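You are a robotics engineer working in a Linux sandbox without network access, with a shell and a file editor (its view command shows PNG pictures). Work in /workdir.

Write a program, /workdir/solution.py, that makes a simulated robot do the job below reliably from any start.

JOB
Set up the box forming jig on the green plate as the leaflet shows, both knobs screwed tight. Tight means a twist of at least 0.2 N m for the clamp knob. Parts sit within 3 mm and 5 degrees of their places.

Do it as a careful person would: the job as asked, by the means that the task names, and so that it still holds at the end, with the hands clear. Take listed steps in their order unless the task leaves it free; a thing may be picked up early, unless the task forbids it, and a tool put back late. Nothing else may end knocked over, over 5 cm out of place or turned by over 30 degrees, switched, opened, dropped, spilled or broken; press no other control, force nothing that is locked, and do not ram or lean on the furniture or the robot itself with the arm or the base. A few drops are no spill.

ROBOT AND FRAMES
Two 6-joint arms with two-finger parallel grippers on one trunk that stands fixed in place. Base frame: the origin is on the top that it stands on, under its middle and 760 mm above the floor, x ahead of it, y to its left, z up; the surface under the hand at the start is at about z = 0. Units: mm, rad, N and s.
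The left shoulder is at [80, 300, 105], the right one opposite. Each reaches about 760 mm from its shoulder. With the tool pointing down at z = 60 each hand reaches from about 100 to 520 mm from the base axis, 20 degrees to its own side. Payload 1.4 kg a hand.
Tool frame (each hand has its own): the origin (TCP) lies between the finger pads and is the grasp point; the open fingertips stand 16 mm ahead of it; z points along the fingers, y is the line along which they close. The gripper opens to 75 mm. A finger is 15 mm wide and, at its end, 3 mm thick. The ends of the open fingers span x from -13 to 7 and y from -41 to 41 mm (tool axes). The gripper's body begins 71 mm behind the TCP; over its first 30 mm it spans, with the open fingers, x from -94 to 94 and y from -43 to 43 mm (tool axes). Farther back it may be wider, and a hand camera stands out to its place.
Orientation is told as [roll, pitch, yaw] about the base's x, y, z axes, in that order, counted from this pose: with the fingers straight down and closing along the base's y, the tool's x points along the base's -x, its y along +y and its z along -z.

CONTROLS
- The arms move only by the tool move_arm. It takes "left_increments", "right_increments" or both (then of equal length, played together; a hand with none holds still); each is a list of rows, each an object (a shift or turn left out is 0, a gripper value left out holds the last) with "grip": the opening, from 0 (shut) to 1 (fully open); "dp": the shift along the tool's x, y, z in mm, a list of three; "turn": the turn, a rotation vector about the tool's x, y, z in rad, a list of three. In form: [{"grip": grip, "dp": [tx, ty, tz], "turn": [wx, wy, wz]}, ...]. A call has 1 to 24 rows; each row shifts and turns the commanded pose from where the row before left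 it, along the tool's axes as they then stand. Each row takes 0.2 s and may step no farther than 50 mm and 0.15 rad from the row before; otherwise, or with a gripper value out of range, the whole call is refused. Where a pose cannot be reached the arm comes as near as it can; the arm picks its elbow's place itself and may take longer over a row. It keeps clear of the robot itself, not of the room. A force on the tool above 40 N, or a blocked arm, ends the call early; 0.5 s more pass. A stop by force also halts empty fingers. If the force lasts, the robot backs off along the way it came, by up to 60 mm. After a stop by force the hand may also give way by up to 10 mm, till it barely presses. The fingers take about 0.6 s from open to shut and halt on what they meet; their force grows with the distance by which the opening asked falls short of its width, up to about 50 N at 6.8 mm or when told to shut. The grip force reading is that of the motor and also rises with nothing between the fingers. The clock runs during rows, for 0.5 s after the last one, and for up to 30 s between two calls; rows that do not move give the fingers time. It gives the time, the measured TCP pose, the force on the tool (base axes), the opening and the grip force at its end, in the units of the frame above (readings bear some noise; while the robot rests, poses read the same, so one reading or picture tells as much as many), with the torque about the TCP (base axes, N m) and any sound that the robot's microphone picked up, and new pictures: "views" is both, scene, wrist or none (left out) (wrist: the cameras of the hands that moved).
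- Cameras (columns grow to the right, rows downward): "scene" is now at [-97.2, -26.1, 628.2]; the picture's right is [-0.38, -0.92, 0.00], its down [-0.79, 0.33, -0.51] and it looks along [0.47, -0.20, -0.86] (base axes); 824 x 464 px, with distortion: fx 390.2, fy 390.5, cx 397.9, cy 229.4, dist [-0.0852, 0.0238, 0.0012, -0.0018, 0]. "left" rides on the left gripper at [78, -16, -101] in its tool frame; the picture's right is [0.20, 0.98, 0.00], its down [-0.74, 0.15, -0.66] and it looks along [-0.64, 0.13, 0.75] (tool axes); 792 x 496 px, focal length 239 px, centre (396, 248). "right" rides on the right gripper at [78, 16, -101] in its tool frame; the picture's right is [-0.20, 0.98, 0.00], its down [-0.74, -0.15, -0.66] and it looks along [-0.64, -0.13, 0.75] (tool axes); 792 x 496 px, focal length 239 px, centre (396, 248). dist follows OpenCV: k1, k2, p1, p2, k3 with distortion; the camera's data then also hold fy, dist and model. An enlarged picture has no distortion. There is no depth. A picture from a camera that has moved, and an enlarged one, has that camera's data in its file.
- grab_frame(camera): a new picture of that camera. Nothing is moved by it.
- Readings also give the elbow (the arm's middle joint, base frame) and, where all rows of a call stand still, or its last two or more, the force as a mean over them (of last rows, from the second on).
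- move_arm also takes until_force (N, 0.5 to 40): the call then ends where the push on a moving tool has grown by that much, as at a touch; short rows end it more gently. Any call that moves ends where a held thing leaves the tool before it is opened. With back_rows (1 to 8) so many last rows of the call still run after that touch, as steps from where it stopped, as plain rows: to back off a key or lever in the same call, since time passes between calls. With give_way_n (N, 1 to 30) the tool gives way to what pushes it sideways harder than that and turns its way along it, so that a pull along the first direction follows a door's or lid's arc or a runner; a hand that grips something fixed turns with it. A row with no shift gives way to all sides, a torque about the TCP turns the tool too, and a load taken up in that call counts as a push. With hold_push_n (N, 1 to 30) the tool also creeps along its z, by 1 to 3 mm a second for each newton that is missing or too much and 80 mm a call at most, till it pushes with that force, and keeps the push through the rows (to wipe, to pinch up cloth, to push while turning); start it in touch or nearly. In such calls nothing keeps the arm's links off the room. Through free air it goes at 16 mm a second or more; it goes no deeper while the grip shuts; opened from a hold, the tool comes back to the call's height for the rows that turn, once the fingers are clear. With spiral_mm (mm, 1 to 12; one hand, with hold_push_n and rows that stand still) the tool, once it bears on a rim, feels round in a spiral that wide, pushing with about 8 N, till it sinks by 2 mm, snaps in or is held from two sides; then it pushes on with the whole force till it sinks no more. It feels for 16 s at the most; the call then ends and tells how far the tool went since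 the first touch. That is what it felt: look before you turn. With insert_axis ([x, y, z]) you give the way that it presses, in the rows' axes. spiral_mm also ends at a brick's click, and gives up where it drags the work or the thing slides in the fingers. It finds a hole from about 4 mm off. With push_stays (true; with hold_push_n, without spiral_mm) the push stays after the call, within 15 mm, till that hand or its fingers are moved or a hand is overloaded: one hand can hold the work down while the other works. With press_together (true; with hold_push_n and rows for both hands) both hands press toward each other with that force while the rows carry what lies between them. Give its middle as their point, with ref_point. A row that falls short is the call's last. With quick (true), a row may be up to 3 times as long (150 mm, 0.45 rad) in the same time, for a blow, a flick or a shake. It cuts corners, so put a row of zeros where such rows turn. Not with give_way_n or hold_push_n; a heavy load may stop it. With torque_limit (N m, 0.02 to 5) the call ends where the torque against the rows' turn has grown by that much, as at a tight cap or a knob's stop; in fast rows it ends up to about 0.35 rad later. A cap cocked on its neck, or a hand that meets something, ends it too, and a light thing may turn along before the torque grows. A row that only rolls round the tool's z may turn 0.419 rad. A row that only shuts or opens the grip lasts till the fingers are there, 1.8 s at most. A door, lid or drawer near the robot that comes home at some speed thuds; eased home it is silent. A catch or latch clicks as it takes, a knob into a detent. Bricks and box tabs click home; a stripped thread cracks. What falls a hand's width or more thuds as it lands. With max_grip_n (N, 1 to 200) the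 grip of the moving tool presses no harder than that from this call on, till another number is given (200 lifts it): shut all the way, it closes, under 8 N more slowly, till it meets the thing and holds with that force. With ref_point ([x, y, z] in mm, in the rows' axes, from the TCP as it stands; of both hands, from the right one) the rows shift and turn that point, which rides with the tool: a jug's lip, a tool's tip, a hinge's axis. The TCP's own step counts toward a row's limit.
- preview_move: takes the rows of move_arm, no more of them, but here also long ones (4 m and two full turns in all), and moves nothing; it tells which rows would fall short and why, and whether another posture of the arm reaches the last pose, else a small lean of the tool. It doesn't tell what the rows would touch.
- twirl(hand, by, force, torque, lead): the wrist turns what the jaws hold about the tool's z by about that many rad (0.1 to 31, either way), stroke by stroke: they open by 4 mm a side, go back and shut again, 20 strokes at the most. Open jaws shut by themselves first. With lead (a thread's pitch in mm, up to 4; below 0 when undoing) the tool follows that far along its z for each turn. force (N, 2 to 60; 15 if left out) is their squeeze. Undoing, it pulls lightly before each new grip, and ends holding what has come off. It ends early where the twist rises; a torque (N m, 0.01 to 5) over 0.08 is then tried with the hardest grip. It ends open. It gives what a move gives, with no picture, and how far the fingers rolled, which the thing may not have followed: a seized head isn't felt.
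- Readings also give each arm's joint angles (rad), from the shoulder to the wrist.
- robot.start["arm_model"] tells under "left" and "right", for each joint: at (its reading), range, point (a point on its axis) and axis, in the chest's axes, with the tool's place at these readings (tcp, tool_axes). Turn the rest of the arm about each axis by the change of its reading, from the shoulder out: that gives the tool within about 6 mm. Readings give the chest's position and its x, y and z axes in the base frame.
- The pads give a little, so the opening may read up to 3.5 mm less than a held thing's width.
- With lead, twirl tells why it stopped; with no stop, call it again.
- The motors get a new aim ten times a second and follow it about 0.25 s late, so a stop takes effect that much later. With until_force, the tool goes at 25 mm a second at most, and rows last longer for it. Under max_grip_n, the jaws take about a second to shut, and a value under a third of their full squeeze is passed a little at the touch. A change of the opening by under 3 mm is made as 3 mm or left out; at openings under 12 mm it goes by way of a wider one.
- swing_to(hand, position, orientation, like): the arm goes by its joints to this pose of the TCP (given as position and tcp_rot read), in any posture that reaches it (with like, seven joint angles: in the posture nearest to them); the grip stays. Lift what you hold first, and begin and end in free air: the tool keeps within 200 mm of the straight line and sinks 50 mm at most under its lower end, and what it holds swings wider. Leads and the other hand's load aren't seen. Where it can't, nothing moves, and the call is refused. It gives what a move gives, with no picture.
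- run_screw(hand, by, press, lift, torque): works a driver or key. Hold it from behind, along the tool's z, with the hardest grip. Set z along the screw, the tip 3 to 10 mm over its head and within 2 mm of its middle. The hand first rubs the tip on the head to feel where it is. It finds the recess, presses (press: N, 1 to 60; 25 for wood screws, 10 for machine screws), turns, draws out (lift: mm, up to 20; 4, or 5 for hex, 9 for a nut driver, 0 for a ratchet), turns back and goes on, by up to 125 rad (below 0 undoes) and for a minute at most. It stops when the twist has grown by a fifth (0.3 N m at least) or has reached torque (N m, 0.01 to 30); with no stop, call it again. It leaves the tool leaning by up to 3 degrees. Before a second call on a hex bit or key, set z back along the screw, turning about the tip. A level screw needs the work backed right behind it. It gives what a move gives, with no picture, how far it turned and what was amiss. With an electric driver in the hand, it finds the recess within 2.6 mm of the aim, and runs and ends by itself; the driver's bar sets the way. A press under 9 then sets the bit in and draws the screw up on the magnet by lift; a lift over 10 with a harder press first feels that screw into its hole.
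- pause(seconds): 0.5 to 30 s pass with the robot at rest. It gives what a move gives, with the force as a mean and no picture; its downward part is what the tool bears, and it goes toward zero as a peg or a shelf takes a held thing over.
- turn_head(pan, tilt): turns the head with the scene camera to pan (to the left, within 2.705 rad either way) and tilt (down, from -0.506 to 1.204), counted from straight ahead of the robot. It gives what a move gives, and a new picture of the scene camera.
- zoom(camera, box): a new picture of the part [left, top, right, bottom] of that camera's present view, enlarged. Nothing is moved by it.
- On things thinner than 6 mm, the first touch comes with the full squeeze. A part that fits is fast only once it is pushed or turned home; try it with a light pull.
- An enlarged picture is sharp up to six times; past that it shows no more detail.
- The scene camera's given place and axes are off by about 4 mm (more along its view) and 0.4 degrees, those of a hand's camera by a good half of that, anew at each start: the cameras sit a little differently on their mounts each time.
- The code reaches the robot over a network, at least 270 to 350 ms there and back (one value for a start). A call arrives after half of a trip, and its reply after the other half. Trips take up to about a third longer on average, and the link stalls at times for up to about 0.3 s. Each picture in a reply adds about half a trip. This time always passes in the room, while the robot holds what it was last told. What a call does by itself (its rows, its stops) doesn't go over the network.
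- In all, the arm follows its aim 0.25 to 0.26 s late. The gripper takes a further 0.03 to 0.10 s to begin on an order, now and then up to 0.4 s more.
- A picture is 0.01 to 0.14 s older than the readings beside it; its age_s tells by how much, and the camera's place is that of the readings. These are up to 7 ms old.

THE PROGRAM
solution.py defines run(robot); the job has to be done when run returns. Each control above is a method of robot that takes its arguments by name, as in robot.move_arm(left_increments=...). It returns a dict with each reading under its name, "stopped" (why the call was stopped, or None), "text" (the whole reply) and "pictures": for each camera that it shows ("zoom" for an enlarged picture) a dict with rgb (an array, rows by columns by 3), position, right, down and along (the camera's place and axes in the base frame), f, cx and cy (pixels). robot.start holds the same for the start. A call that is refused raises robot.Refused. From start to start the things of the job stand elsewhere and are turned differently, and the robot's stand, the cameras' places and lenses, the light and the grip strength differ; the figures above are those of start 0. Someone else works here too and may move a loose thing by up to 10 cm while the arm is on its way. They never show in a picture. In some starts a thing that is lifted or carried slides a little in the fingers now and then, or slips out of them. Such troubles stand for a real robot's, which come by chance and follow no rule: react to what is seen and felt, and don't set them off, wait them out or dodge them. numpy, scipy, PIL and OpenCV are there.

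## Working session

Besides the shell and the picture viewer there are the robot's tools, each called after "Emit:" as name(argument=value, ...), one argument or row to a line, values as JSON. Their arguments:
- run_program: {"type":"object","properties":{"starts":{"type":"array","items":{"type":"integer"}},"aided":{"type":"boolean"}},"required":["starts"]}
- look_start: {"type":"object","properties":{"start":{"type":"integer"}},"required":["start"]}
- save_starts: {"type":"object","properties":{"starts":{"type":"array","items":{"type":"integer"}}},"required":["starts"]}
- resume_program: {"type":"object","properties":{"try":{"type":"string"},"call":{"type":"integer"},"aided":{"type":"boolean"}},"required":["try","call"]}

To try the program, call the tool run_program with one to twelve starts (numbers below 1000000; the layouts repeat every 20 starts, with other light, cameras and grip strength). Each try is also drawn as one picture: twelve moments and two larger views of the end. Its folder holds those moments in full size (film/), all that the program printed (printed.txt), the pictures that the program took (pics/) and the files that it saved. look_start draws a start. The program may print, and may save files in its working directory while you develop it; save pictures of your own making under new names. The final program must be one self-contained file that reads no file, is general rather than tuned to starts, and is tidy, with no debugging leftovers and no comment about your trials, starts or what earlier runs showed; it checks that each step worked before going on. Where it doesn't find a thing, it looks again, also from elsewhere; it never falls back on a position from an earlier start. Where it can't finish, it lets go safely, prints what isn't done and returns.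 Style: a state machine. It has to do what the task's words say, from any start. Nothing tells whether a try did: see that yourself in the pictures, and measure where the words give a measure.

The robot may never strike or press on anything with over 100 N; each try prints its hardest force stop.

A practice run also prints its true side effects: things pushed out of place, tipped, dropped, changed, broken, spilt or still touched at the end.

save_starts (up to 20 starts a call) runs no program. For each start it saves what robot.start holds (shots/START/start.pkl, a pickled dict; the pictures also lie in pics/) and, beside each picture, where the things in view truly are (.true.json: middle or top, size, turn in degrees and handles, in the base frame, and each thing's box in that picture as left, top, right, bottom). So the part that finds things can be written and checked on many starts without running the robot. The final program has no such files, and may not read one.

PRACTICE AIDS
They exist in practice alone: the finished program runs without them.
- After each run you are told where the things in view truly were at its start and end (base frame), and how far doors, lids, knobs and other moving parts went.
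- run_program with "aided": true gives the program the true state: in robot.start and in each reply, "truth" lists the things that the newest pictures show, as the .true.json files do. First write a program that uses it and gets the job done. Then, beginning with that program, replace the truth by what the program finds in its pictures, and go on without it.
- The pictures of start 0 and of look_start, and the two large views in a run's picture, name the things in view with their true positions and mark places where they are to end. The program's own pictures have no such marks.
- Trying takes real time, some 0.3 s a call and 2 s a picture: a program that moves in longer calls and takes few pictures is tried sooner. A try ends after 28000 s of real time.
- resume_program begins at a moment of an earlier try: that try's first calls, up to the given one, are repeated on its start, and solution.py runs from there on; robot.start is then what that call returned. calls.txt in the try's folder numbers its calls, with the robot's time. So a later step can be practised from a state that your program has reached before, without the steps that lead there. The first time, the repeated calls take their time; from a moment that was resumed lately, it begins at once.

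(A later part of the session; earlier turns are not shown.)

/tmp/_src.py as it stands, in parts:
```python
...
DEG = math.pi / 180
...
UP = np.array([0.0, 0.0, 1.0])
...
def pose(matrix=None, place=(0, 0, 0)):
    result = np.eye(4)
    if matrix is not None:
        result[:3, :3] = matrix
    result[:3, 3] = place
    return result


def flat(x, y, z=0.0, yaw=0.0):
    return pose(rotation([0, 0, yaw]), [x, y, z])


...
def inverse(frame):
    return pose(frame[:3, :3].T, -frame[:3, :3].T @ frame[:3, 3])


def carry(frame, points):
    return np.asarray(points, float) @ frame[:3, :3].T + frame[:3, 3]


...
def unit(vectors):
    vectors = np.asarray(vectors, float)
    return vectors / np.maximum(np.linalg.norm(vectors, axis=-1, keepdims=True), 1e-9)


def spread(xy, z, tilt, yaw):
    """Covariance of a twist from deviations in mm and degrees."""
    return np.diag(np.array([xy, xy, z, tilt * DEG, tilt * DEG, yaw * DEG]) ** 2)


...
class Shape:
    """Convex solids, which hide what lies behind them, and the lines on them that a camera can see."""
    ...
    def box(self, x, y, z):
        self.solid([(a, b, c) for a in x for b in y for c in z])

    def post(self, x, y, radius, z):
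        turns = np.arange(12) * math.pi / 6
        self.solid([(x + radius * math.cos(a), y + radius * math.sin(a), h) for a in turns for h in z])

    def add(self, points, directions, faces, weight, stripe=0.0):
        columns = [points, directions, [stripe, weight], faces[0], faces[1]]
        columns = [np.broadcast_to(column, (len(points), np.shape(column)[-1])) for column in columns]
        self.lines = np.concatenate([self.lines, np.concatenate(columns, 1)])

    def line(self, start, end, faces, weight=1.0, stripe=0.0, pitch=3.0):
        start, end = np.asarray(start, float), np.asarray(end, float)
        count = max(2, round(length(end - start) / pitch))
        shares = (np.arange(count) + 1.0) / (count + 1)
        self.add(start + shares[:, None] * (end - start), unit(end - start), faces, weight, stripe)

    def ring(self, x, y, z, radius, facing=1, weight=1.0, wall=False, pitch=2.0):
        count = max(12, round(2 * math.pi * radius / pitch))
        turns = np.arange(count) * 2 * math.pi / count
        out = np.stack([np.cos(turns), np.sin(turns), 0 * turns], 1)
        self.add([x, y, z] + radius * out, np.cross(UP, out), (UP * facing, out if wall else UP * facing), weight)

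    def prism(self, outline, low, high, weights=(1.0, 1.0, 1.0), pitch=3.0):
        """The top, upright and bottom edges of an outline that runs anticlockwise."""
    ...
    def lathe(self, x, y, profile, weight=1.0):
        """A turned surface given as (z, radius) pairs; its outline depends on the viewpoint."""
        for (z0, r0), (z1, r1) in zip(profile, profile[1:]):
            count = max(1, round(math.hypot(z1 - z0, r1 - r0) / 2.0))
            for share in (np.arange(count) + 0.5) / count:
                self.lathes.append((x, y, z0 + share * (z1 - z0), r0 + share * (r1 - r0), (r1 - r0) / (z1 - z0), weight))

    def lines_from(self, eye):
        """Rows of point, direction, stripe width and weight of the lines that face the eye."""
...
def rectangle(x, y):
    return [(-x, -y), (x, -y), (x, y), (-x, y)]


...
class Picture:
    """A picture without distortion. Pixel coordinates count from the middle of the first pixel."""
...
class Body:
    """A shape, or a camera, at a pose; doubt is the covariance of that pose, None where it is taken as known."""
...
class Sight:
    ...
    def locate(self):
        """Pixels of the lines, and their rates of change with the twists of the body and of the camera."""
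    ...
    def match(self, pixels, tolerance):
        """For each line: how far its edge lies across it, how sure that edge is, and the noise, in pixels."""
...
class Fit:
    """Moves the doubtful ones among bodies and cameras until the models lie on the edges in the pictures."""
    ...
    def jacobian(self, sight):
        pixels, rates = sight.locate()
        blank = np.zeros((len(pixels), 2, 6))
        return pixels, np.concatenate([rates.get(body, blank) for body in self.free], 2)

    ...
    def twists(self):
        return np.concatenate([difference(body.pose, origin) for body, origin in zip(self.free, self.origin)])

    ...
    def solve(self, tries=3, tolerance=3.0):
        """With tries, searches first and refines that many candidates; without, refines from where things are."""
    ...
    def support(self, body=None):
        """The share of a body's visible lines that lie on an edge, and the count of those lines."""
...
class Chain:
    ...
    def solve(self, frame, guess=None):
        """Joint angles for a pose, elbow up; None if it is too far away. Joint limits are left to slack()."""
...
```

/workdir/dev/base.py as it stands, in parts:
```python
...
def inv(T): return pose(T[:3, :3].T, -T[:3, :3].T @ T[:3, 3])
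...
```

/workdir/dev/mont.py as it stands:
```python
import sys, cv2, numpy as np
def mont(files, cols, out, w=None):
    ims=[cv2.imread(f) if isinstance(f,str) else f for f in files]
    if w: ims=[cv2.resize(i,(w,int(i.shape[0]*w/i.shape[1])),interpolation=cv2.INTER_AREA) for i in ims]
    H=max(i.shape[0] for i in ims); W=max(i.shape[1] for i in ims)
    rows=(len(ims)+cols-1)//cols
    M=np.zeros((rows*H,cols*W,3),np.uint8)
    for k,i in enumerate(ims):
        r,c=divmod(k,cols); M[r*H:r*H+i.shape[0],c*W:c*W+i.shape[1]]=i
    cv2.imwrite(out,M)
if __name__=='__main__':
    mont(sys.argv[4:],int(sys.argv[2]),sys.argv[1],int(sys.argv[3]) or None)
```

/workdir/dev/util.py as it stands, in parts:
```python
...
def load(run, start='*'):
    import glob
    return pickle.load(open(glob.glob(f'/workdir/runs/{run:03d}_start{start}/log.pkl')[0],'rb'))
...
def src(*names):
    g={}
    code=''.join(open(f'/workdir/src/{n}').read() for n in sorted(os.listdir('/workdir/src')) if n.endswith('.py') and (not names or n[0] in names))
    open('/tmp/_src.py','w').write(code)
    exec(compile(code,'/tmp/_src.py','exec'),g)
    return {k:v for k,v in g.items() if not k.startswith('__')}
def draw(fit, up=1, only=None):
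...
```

View /workdir/out/a.png

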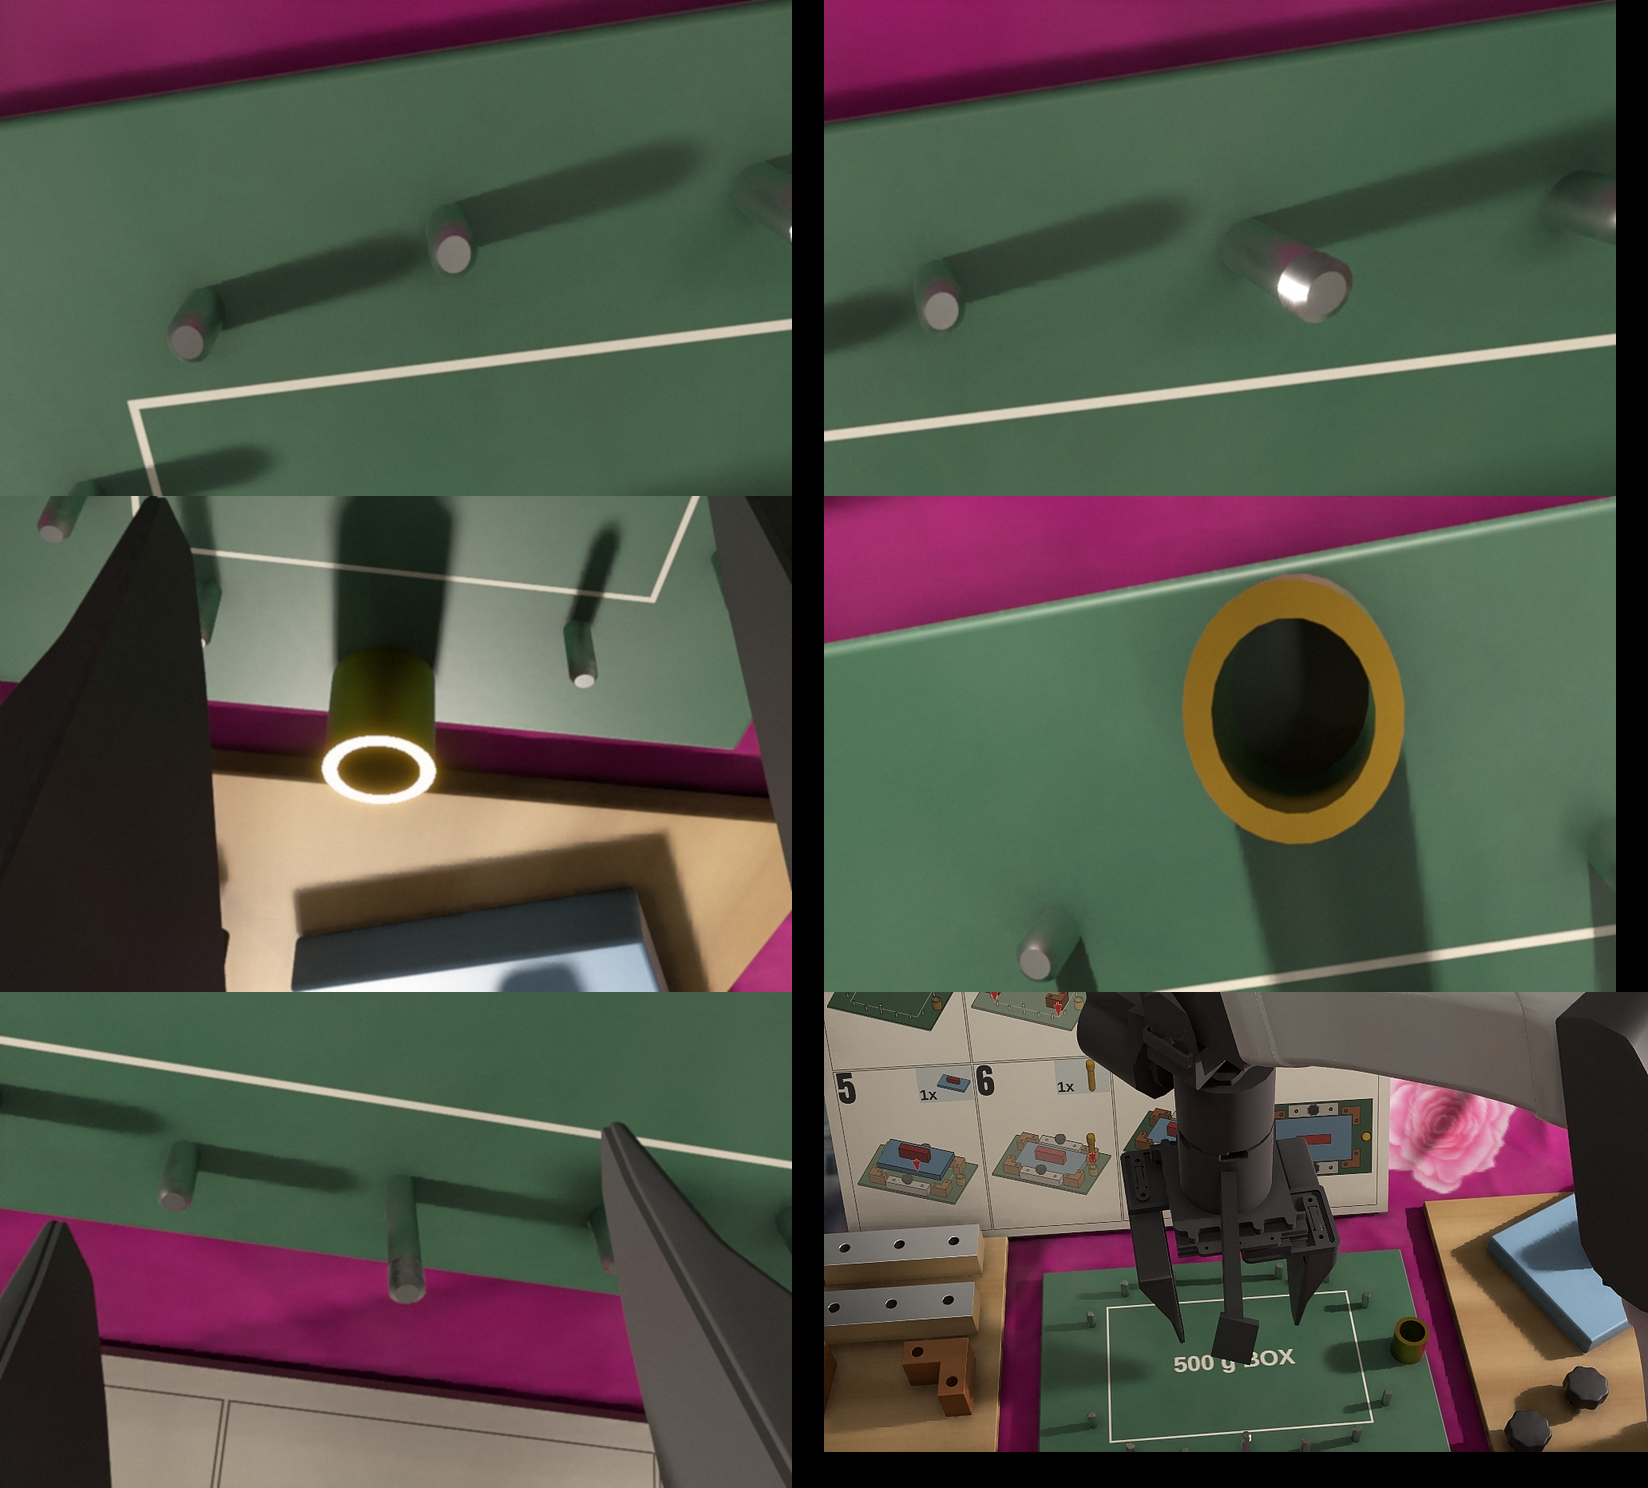

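View /workdir/out/b.png

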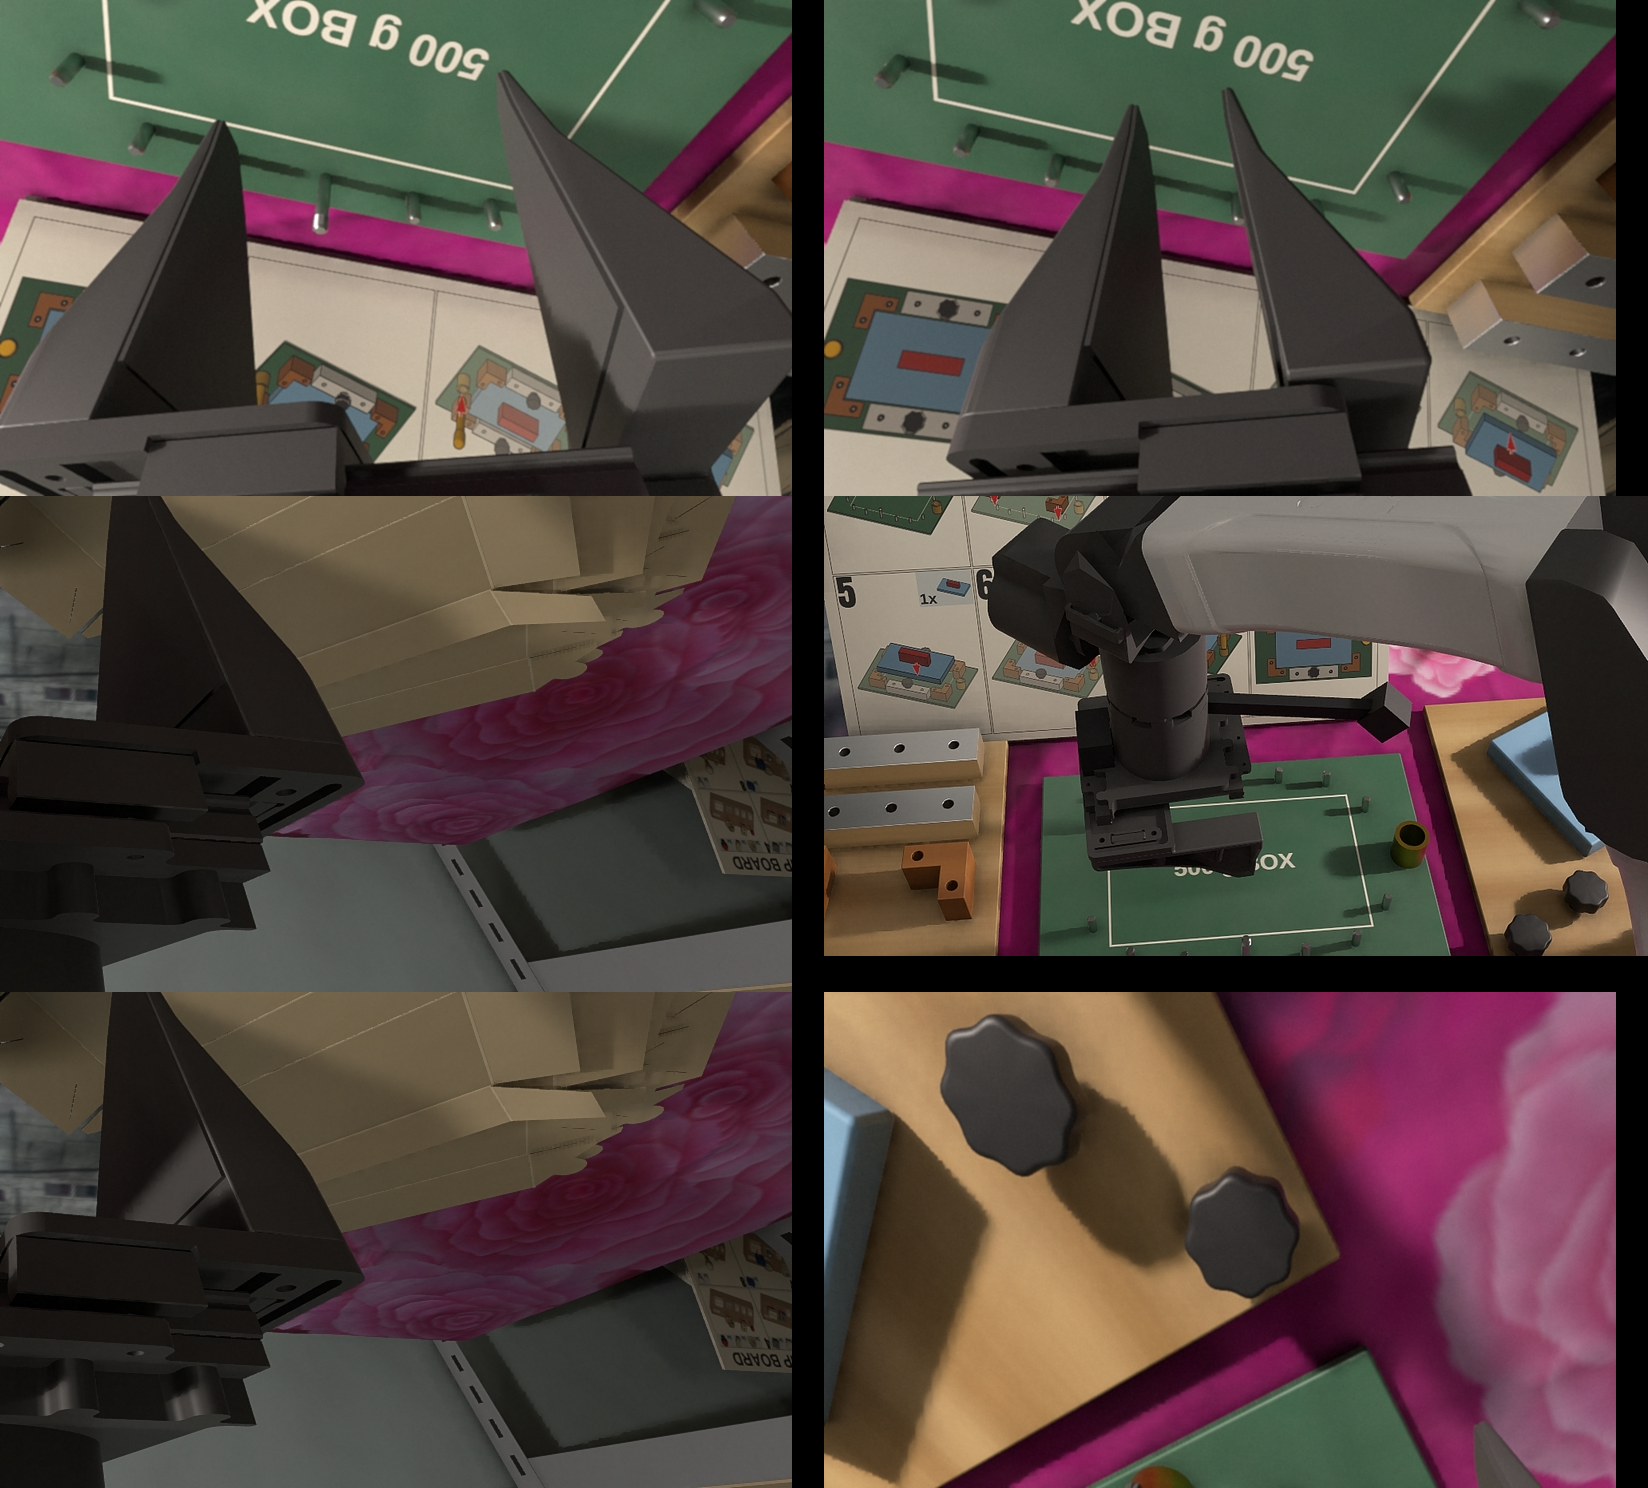

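```bash
cd /workdir/dev; cat > geo.py <<'EOF'
from util import *
globals().update(src('a','b','c','d'))
from scipy.spatial import cKDTree
def groups(L):
    """pictures of the same camera at rest"""
    out=[];last=L[0][2];cur={}
    for i,(n,k,r) in enumerate(L):
        if n not in('zoom','grab_frame'): cur={}
        if 'left_position' in r: last=r
        for name,d in r.get('pictures',{}).items():
            c=k['camera'] if name=='zoom' else name
            if c not in cur: cur[c]=dict(i=i,cam=c,pics=[],read=last); out.append(cur[c])
            cur[c]['pics'].append(d)
    return out
def geofit(build, par, names, fits, rounds=4, prior=2.0):
    """fits: list of Fit whose bodies' shapes are dict entries of build(par)"""
    for it in range(rounds):
        S=build(par); D=[]
        for n in names:
            D.append(build({**par,n:par[n]+0.01}))
        H=np.eye(len(names))/prior**2; g=np.zeros(len(names)); ss=[]
        for f in fits:
            for b in f.bodies: b.shape=S[b.kind]
            f.solve(0,2.0 if it==0 else 1.2)
            m=6*len(f.free); A=np.zeros((m+len(names),)*2); A[:m,:m]=f.prior; v=np.zeros(m+len(names)); v[:m]=-f.prior@f.twists()
            for s in f.sights:
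                px,rates=f.jacobian(s); gap,sure,noise=s.match(px,0.6 if it else 2.0)
                J=np.einsum('ni,nij->nj',s.normal,rates); rt=s.locate()[1][s.body][:,:,:3]
                eye=carry(inverse(s.body.pose),s.camera.pose[:3,3]); G=[]
                for d in D:
                    Q=d[s.body.kind].lines_from(eye)[:,:3]; dist,idx=cKDTree(Q).query(s.lines[:,:3])
                    dp=np.where(dist[:,None]<0.04,(Q[idx]-s.lines[:,:3])/0.01,0)@s.body.pose[:3,:3].T
                    G.append(np.einsum('ni,nij,nj->n',s.normal,rt,dp))
                J=np.column_stack([J]+G); w=s.weight*sure/noise**2/4
                A+=J.T@(J*w[:,None]); v+=J.T@(w*gap)
            K=A[m:,:m]@np.linalg.inv(A[:m,:m]); H+=A[m:,m:]-K@A[:m,m:]; g+=v[m:]-K@v[:m]; ss.append(f.support()[0])
        d=np.linalg.solve(H,g); sd=np.sqrt(np.diag(np.linalg.inv(H)))
        for n,x in zip(names,d): par[n]+=x
    print(' '.join(f'{n}={par[n]:.2f}±{e:.2f}' for n,e in zip(names,sd)),'support',np.mean(ss).round(3))
    return par
def B(S,kind,T,doubt=None):
    b=Body(S[kind],T,doubt); b.kind=kind; return b
EOF
cat > t3.py <<'EOF'
from geo import *
def build(p):
    s=Shape(); T=p['T']
    s.box((-137,137),(-90,90),(0,T-0.5)); s.prism(rectangle(p['ex'],p['ey']),0,T-p['ez'],(0.5,0,0),pitch=6)
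    r=[(x,y,T) for x,y in rectangle(p['rx'],p['ry'])]
    for a,b in zip(r,r[1:]+r[:1]): s.line(a,b,(UP,UP),1.5,stripe=1.5)
    s.post(p['sx'],0,12,(T,T+p['sh']-0.3)); s.ring(p['sx'],0,T+p['sh'],p['so'],wall=True); s.ring(p['sx'],0,T+p['sh'],p['si'])
    for a in(-1,1):
        for b in(-1,1):
            for x,y in((p['ax'],p['ay']),(p['bx'],p['by']),(p['fx'],p['fy'])):
                s.ring(a*x,b*y,T+p['ph'],p['pt']); s.lathe(a*x,b*y,[(T+2,p['pr']),(T+10,p['pr'])],0.5)
        s.ring(0,a*p['uy'],T+p['uh'],p['ut']); s.lathe(0,a*p['uy'],[(T+2,p['ur']),(T+22,p['ur'])],0.5)
    return {'plate':s}
par=dict(T=8,ex=137,ey=90,ez=0.3,rx=89.7,ry=54.4,sx=122.5,sh=28,so=12.5,si=9,ax=75.3,ay=65.2,bx=100.5,by=40.2,fx=40,fy=71,ph=14,pt=2,pr=3,uy=71,uh=31,ut=2,ur=3)
S=build(par); fits=[]
for run,st,y in((4,1,-55),(3,12,-155)):
  for g in groups(load(run,st)):
    if g['i']==0 or (run==4 and (g['i']>50 and not 100<g['i']<128)) or (run==3 and (g['i']>62 or g['cam']=='left')): continue
    pics=[Picture(d) for d in g['pics'] if d.get('dist') is None]
    cam=Body(None,pics[0].told,spread(8,8,2.5,2.5) if g['cam']!='scene' else spread(5,8,.4,.4)); b=B(S,'plate',flat(290,y,0,-90*DEG))
    Fit([(pics[0],cam)],[b]).solve()
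    f=Fit([(p,cam) for p in pics],[b]); f.solve(0)
    if f.support()[0]>0.4 and f.support()[1]>200: fits.append(f)
print(len(fits))
for k in range(2): geofit(build,par,[n for n in par if n not in('T','fx')],fits,3)
mont([i for f in fits if len(f.views)>1 for i in draw(f)[1:2]][:4],2,'/workdir/out/a.png')
EOF
time python3 t3.py
```

```text
42
ex=136.84±0.10 ey=89.76±0.07 ez=0.73±0.05 rx=88.76±0.06 ry=53.74±0.04 sx=123.40±0.10 sh=25.01±0.07 so=12.00±0.03 si=8.69±0.04 ax=75.06±0.06 ay=65.11±0.06 bx=100.12±0.07 by=40.07±0.04 fy=71.10±0.06 ph=14.53±0.04 pt=1.97±0.01 pr=2.85±0.02 uy=71.09±0.06 uh=30.45±0.08 ut=2.02±0.03 ur=2.68±0.03 support 0.669
ex=136.81±0.10 ey=89.70±0.07 ez=0.76±0.05 rx=88.71±0.06 ry=53.70±0.04 sx=123.57±0.09 sh=24.61±0.06 so=12.05±0.03 si=8.61±0.03 ax=75.03±0.06 ay=65.07±0.06 bx=100.07±0.07 by=40.04±0.04 fy=71.05±0.06 ph=14.59±0.04 pt=1.95±0.01 pr=2.84±0.02 uy=71.05±0.06 uh=30.44±0.08 ut=2.01±0.03 ur=2.66±0.03 support 0.684
real	0m18.095s
user	0m24.055s
sys	0m0.835s
```

```bash
cd /workdir/dev; cat >> t3.py <<'EOF'
for k in range(2): geofit(build,par,['sx','sh','so','si'],fits,3)
EOF
python3 t3.py | tail -1; cat > t4.py <<'EOF'
from geo import *
L=load(4,1)
g=lambda i:list(L[i][2]['pictures'].values())[0]['rgb'][...,::-1]
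mont([g(i) for i in (145,148,151,154,80,86,92,95)],2,'/workdir/out/a.png')
EOF
python3 t4.py
```

```text
sx=123.57±0.04 sh=24.61±0.05 so=12.05±0.03 si=8.61±0.03 support 0.684
```

View /workdir/out/a.png

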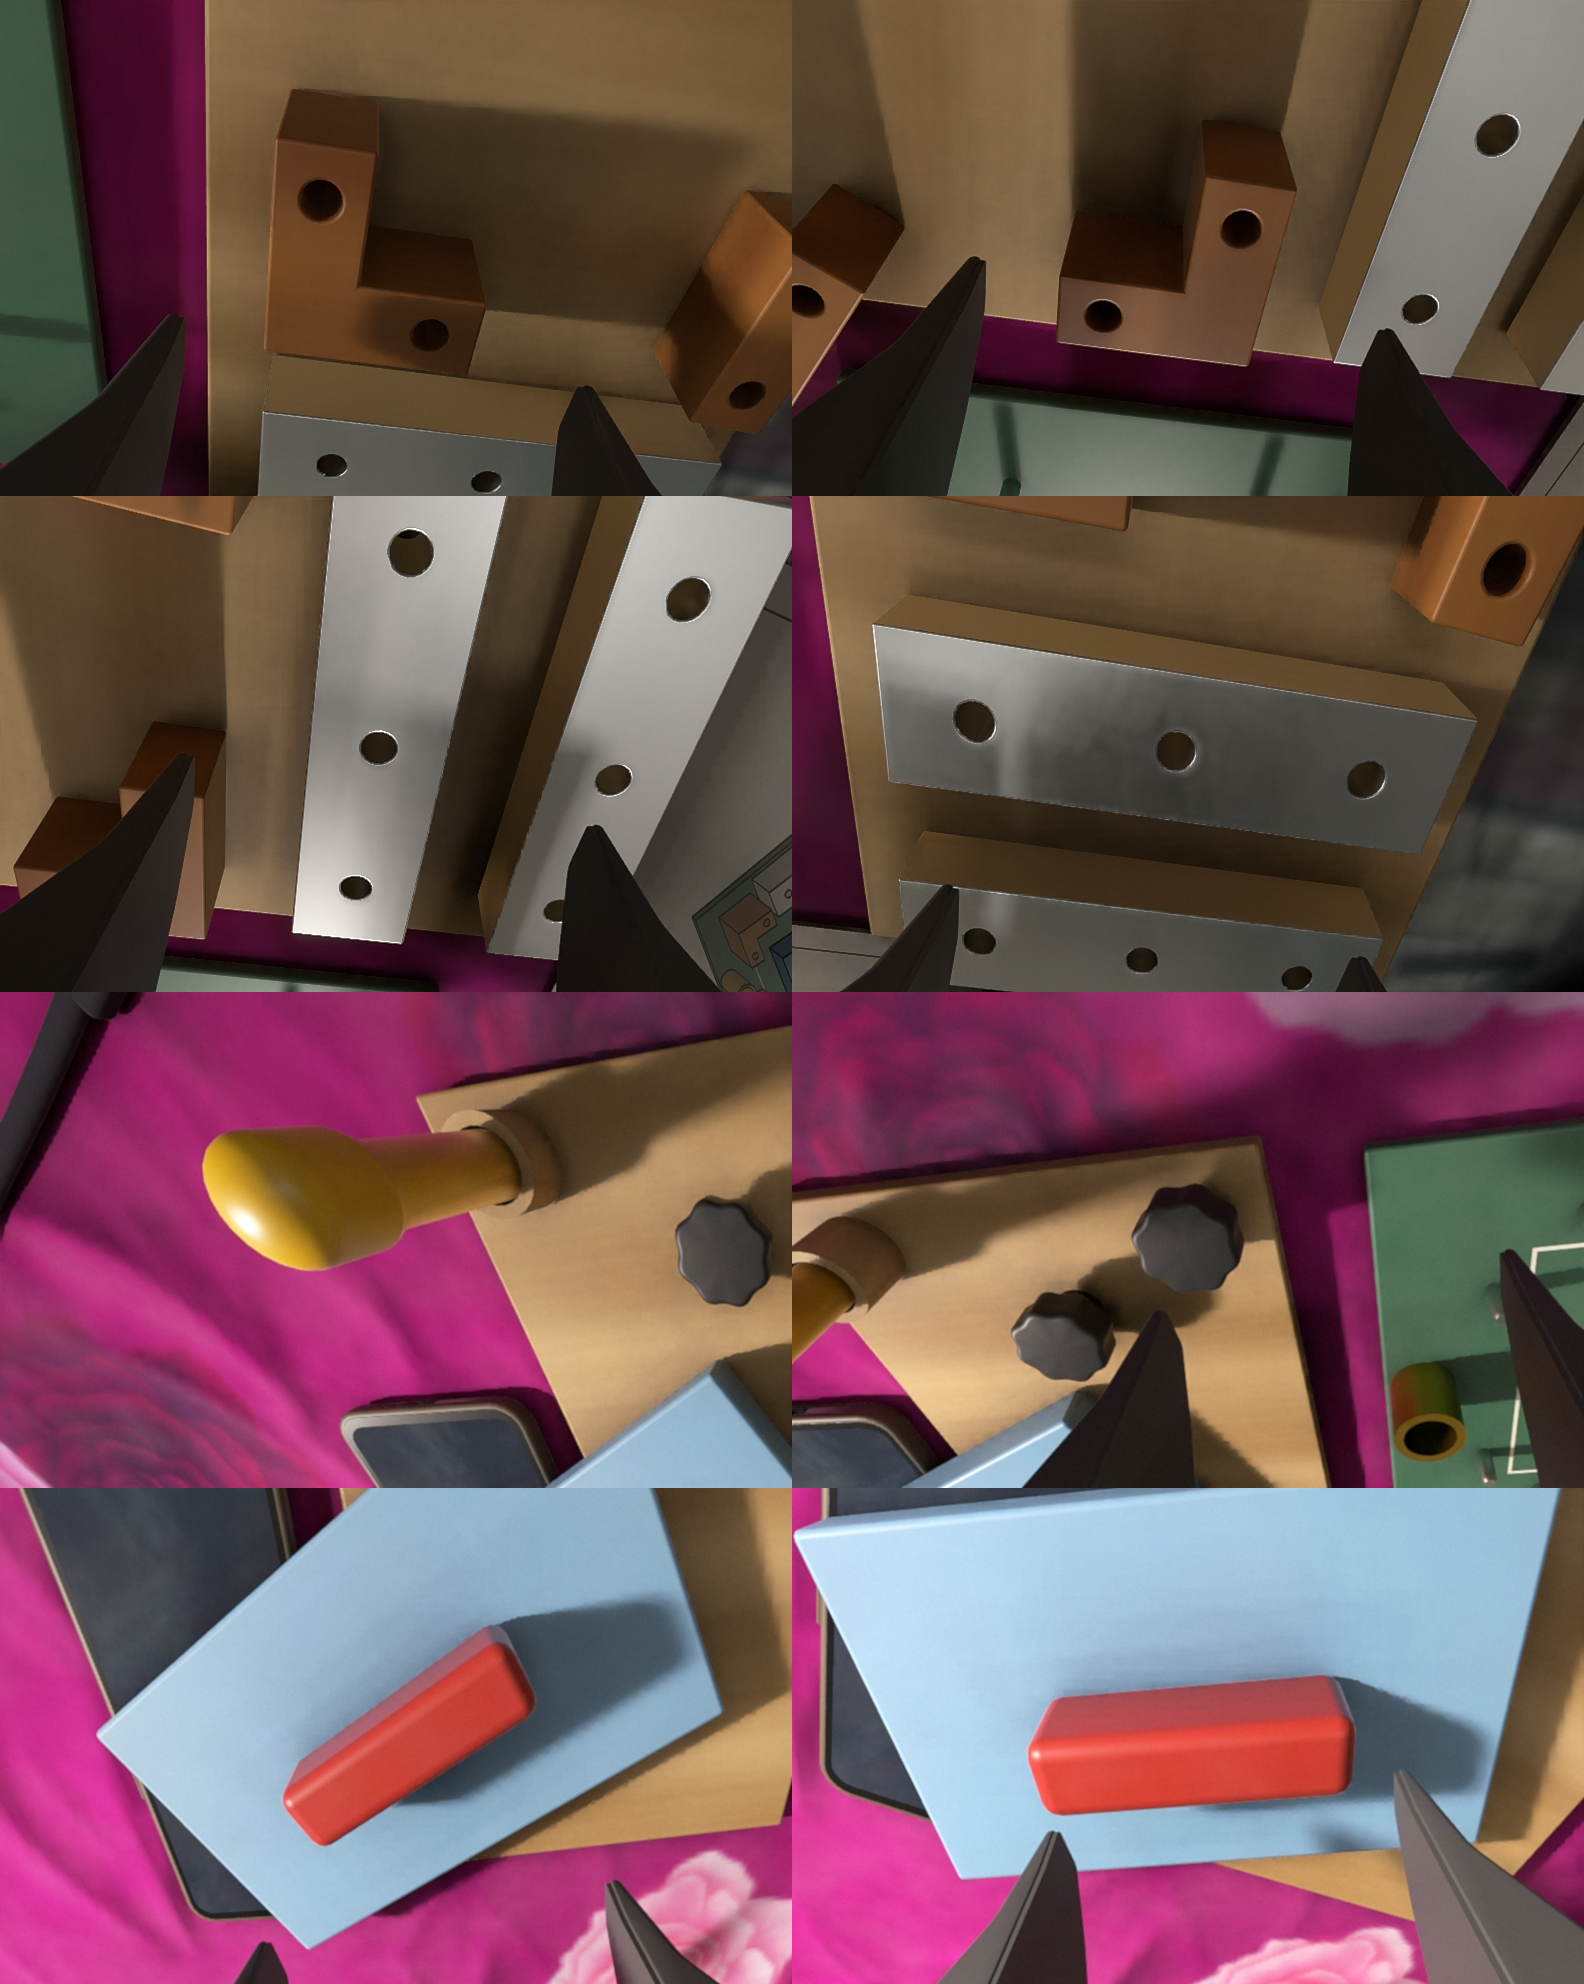

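```bash
cd /workdir/dev; cat > t5.py <<'EOF'
from geo import *
def build(p):
    S={}
    s=S['plate']=Shape(); T=8
    s.box((-137,137),(-90,90),(0,T-0.5)); s.prism(rectangle(136.8,89.7),0,T-0.7,(0.5,0,0),pitch=6)
    r=[(x,y,T) for x,y in rectangle(88.7,53.7)]
    for a,b in zip(r,r[1:]+r[:1]): s.line(a,b,(UP,UP),1.5,stripe=1.5)
    s=S['block']=Shape(); a,i,h=p['ba'],p['bi'],p['bh']
    s.box((-21.7,21.7),(2.3,21.7),(0,29.7)); s.box((2.3,21.7),(-21.7,21.7),(0,29.7))
    s.prism([(a,-a),(a,a),(-a,a),(-a,i),(i,i),(i,-a)],0,h,(1,0.7,0.5),pitch=2.5)
    s.ring(p['bu'],p['bv'],30,p['br']); s.ring(p['bv'],p['bu'],30,p['br'])
    s=S['fence']=Shape(); s.box((-57.7,57.7),(-14.7,14.7),(0,23.7)); s.prism(rectangle(p['fl'],p['fw']),0,p['fh'],(1,.5,.3),pitch=3.1)
    for x in(-40,0,40): s.ring(x,p['fo'],24,p['fr'])
    s=S['former']=Shape(); s.box((-88,88),(-53,53),(0,23)); s.prism(rectangle(p['ol'],p['ow']),0,p['oh'],(1,.5,.5),pitch=4.1)
    s.box((-34,34),(-9,9),(20,48)); s.prism(rectangle(p['hl'],p['hw']),p['oh'],p['hh'],(0.6,.3,.6),pitch=4.1)
    s=S['knob']=Shape(); s.post(0,0,12,(9,20))
    t=np.arange(48)*math.pi/24
    for z,r0,r1,fc in((p['kz'],p['kr'],p['ka'],1),(p['kb'],p['kr'],p['ka'],-1)):
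        r=r0+r1*np.cos(8*t); out=np.stack([np.cos(t),np.sin(t),0*t],1); tan=unit(np.cross(UP,out)*r[:,None]-out*(8*r1*np.sin(8*t))[:,None])
        s.add(out*r[:,None]+UP*z,tan,(UP*fc,np.cross(tan,UP)),1.0 if fc>0 else 0.7)
    s.lathe(0,0,[(0,p['kh']),(8,p['kh'])]); s.ring(0,0,0,p['kh'],-1,wall=True)
    s=S['stick']=Shape(); s.post(0,0,7,(0,80)); s.post(0,0,9.3,(80,95)); s.post(0,0,11,(0,15))
    pr=[(z,p['s%d'%k]) for k,z in enumerate((25,70,74,77,80,85,90,94,97,99.5,101))]+[(p['st'],0.1)]
    s.lathe(0,0,pr)
    s.ring(0,0,p['ch'],p['co'],wall=True); s.ring(0,0,p['ch'],p['ci']); s.ring(0,0,0,p['co'],-1,wall=True)
    return S
par=dict(ba=22,bi=2,bh=30,bu=-13,bv=12,br=4,fl=58,fw=15,fh=24,fo=0,fr=4,ol=89,ow=54,oh=24,hl=35,hw=10,hh=49,kz=20.5,kb=9,kr=13.2,ka=0.8,kh=7,
  s0=7.5,s1=7.5,s2=7.5,s3=8,s4=10,s5=10.3,s6=10.5,s7=9.7,s8=8,s9=6,s10=3.5,st=102,ch=18,co=12,ci=8.5)
S=build(par); fits=[]
KIND={'jig plate':'plate','corner block':'block','side fence':'fence','former block':'former','clamp knob':'knob','creasing stick':'stick'}
for run,st,sel in((4,1,(78,82,85,89,91,94,144,147,150,153)),(3,12,(3,14,15,71,73,75))):
  L=load(run,st); tr=[t for t in L[0][2]['truth'] if t['name'] in KIND]
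  if st==12: tr.append(dict(name='clamp knob',centre=[213,-393],yaw=-90))
  for g in groups(L):
    if g['i'] not in sel: continue
    pics=[Picture(d) for d in g['pics'] if d.get('dist') is None]
    cam=Body(None,pics[0].told,spread(8,8,2.5,2.5) if g['cam']!='scene' else spread(5,8,.4,.4))
    bs=[B(S,KIND[t['name']],flat(*t['centre'][:2],0 if 'plate' in t['name'] else 8.5 if 'former' in t['name'] else 8,t['yaw']*DEG)) for t in tr]
    Fit([(pics[0],cam)],bs).solve(6)
    for b in bs:
        if b.kind!='plate': b.doubt=spread(0.4,0.1,0.1,0.5) if b.kind!='former' else spread(.5,.7,1,.5)
        if b.kind=='knob': b.doubt=spread(0.4,0.1,0.1,15)
    f=Fit([(p,cam) for p in pics],bs); f.solve(0)
    print(g['i'],np.round(f.support(),2),end='; ')
    if f.support()[0]>0.3: fits.append(f)
print()
for k in range(3): geofit(build,par,list(par),fits,3,1.0)
pickle.dump(par,open('par5.pkl','wb'))
mont([draw(fits[0])[2],draw(fits[2])[1],draw(fits[4])[1],draw(fits[6])[1],draw(fits[9])[1],draw(fits[10])[7]],2,'/workdir/out/a.png')
EOF
time python3 t5.py
```

```text
78 [5.9000e-01 1.3462e+03]; 82 [4.2000e-01 1.6035e+03]; 85 [5.0000e-01 1.6485e+03]; 89 [6.800e-01 8.355e+02]; 91 [  0.77 392.9 ]; 94 [5.800e-01 7.786e+02]; 144 [6.4000e-01 1.1387e+03]; 147 [5.2000e-01 1.8685e+03]; 150 [4.5000e-01 2.1085e+03]; 153 [7.300e-01 8.842e+02]; 3 [6.7000e-01 3.8772e+03]; 14 [6.700e-01 7.179e+02]; 15 [7.000e-01 8.674e+02]; 71 [6.1000e-01 1.1802e+03]; 73 [4.0000e-01 1.7245e+03]; 
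ba=21.76±0.02 bi=4.02±0.04 bh=29.96±0.07 bu=-11.97±0.05 bv=13.00±0.05 br=3.76±0.03 fl=57.88±0.05 fw=14.83±0.03 fh=23.79±0.07 fo=-0.18±0.06 fr=3.74±0.03 ol=88.84±0.21 ow=53.43±0.07 oh=20.60±0.20 hl=36.93±0.19 hw=9.83±0.09 hh=49.56±0.25 kz=20.33±0.15 kb=8.01±0.19 kr=13.00±0.03 ka=0.60±0.03 kh=8.31±0.13 s0=7.71±0.06 s1=7.77±0.06 s2=8.54±0.30 s3=9.38±0.43 s4=10.21±0.17 s5=10.25±0.13 s6=10.17±0.14 s7=10.37±0.16 s8=9.95±0.22 s9=7.50±0.45 s10=5.03±0.59 st=103.15±0.40 ch=19.69±0.13 co=12.03±0.05 ci=8.68±1.00 support 0.663
ba=21.76±0.02 bi=4.19±0.03 bh=29.96±0.07 bu=-11.90±0.05 bv=13.09±0.05 br=3.76±0.03 fl=57.89±0.05 fw=14.82±0.03 fh=23.77±0.07 fo=-0.18±0.06 fr=3.73±0.03 ol=88.69±0.24 ow=53.54±0.10 oh=19.24±0.17 hl=37.26±0.17 hw=9.87±0.09 hh=49.46±0.25 kz=20.26±0.15 kb=7.63±0.19 kr=12.92±0.03 ka=0.60±0.03 kh=8.56±0.12 s0=7.74±0.06 s1=7.75±0.06 s2=9.10±0.18 s3=10.09±0.20 s4=10.22±0.15 s5=10.24±0.12 s6=10.21±0.14 s7=10.29±0.15 s8=10.00±0.20 s9=7.84±0.45 s10=5.86±0.58 st=103.48±0.35 ch=19.90±0.12 co=12.02±0.05 ci=8.86±0.06 support 0.68
ba=21.76±0.02 bi=4.20±0.03 bh=29.96±0.07 bu=-11.90±0.05 bv=13.10±0.05 br=3.76±0.03 fl=57.89±0.05 fw=14.82±0.03 fh=23.78±0.07 fo=-0.18±0.06 fr=3.73±0.03 ol=88.71±0.24 ow=53.61±0.10 oh=18.97±0.17 hl=37.40±0.17 hw=9.70±0.09 hh=49.35±0.26 kz=20.19±0.15 kb=7.53±0.19 kr=12.92±0.03 ka=0.60±0.03 kh=8.66±0.12 s0=7.74±0.06 s1=7.74±0.06 s2=9.08±0.18 s3=10.09±0.20 s4=10.20±0.15 s5=10.25±0.12 s6=10.20±0.14 s7=10.31±0.16 s8=9.99±0.22 s9=7.89±0.44 s10=5.93±0.58 st=103.52±0.35 ch=19.93±0.12 co=12.02±0.05 ci=8.87±0.06 support 0.681
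real	0m36.287s
user	1m5.867s
sys	0m0.509s
```

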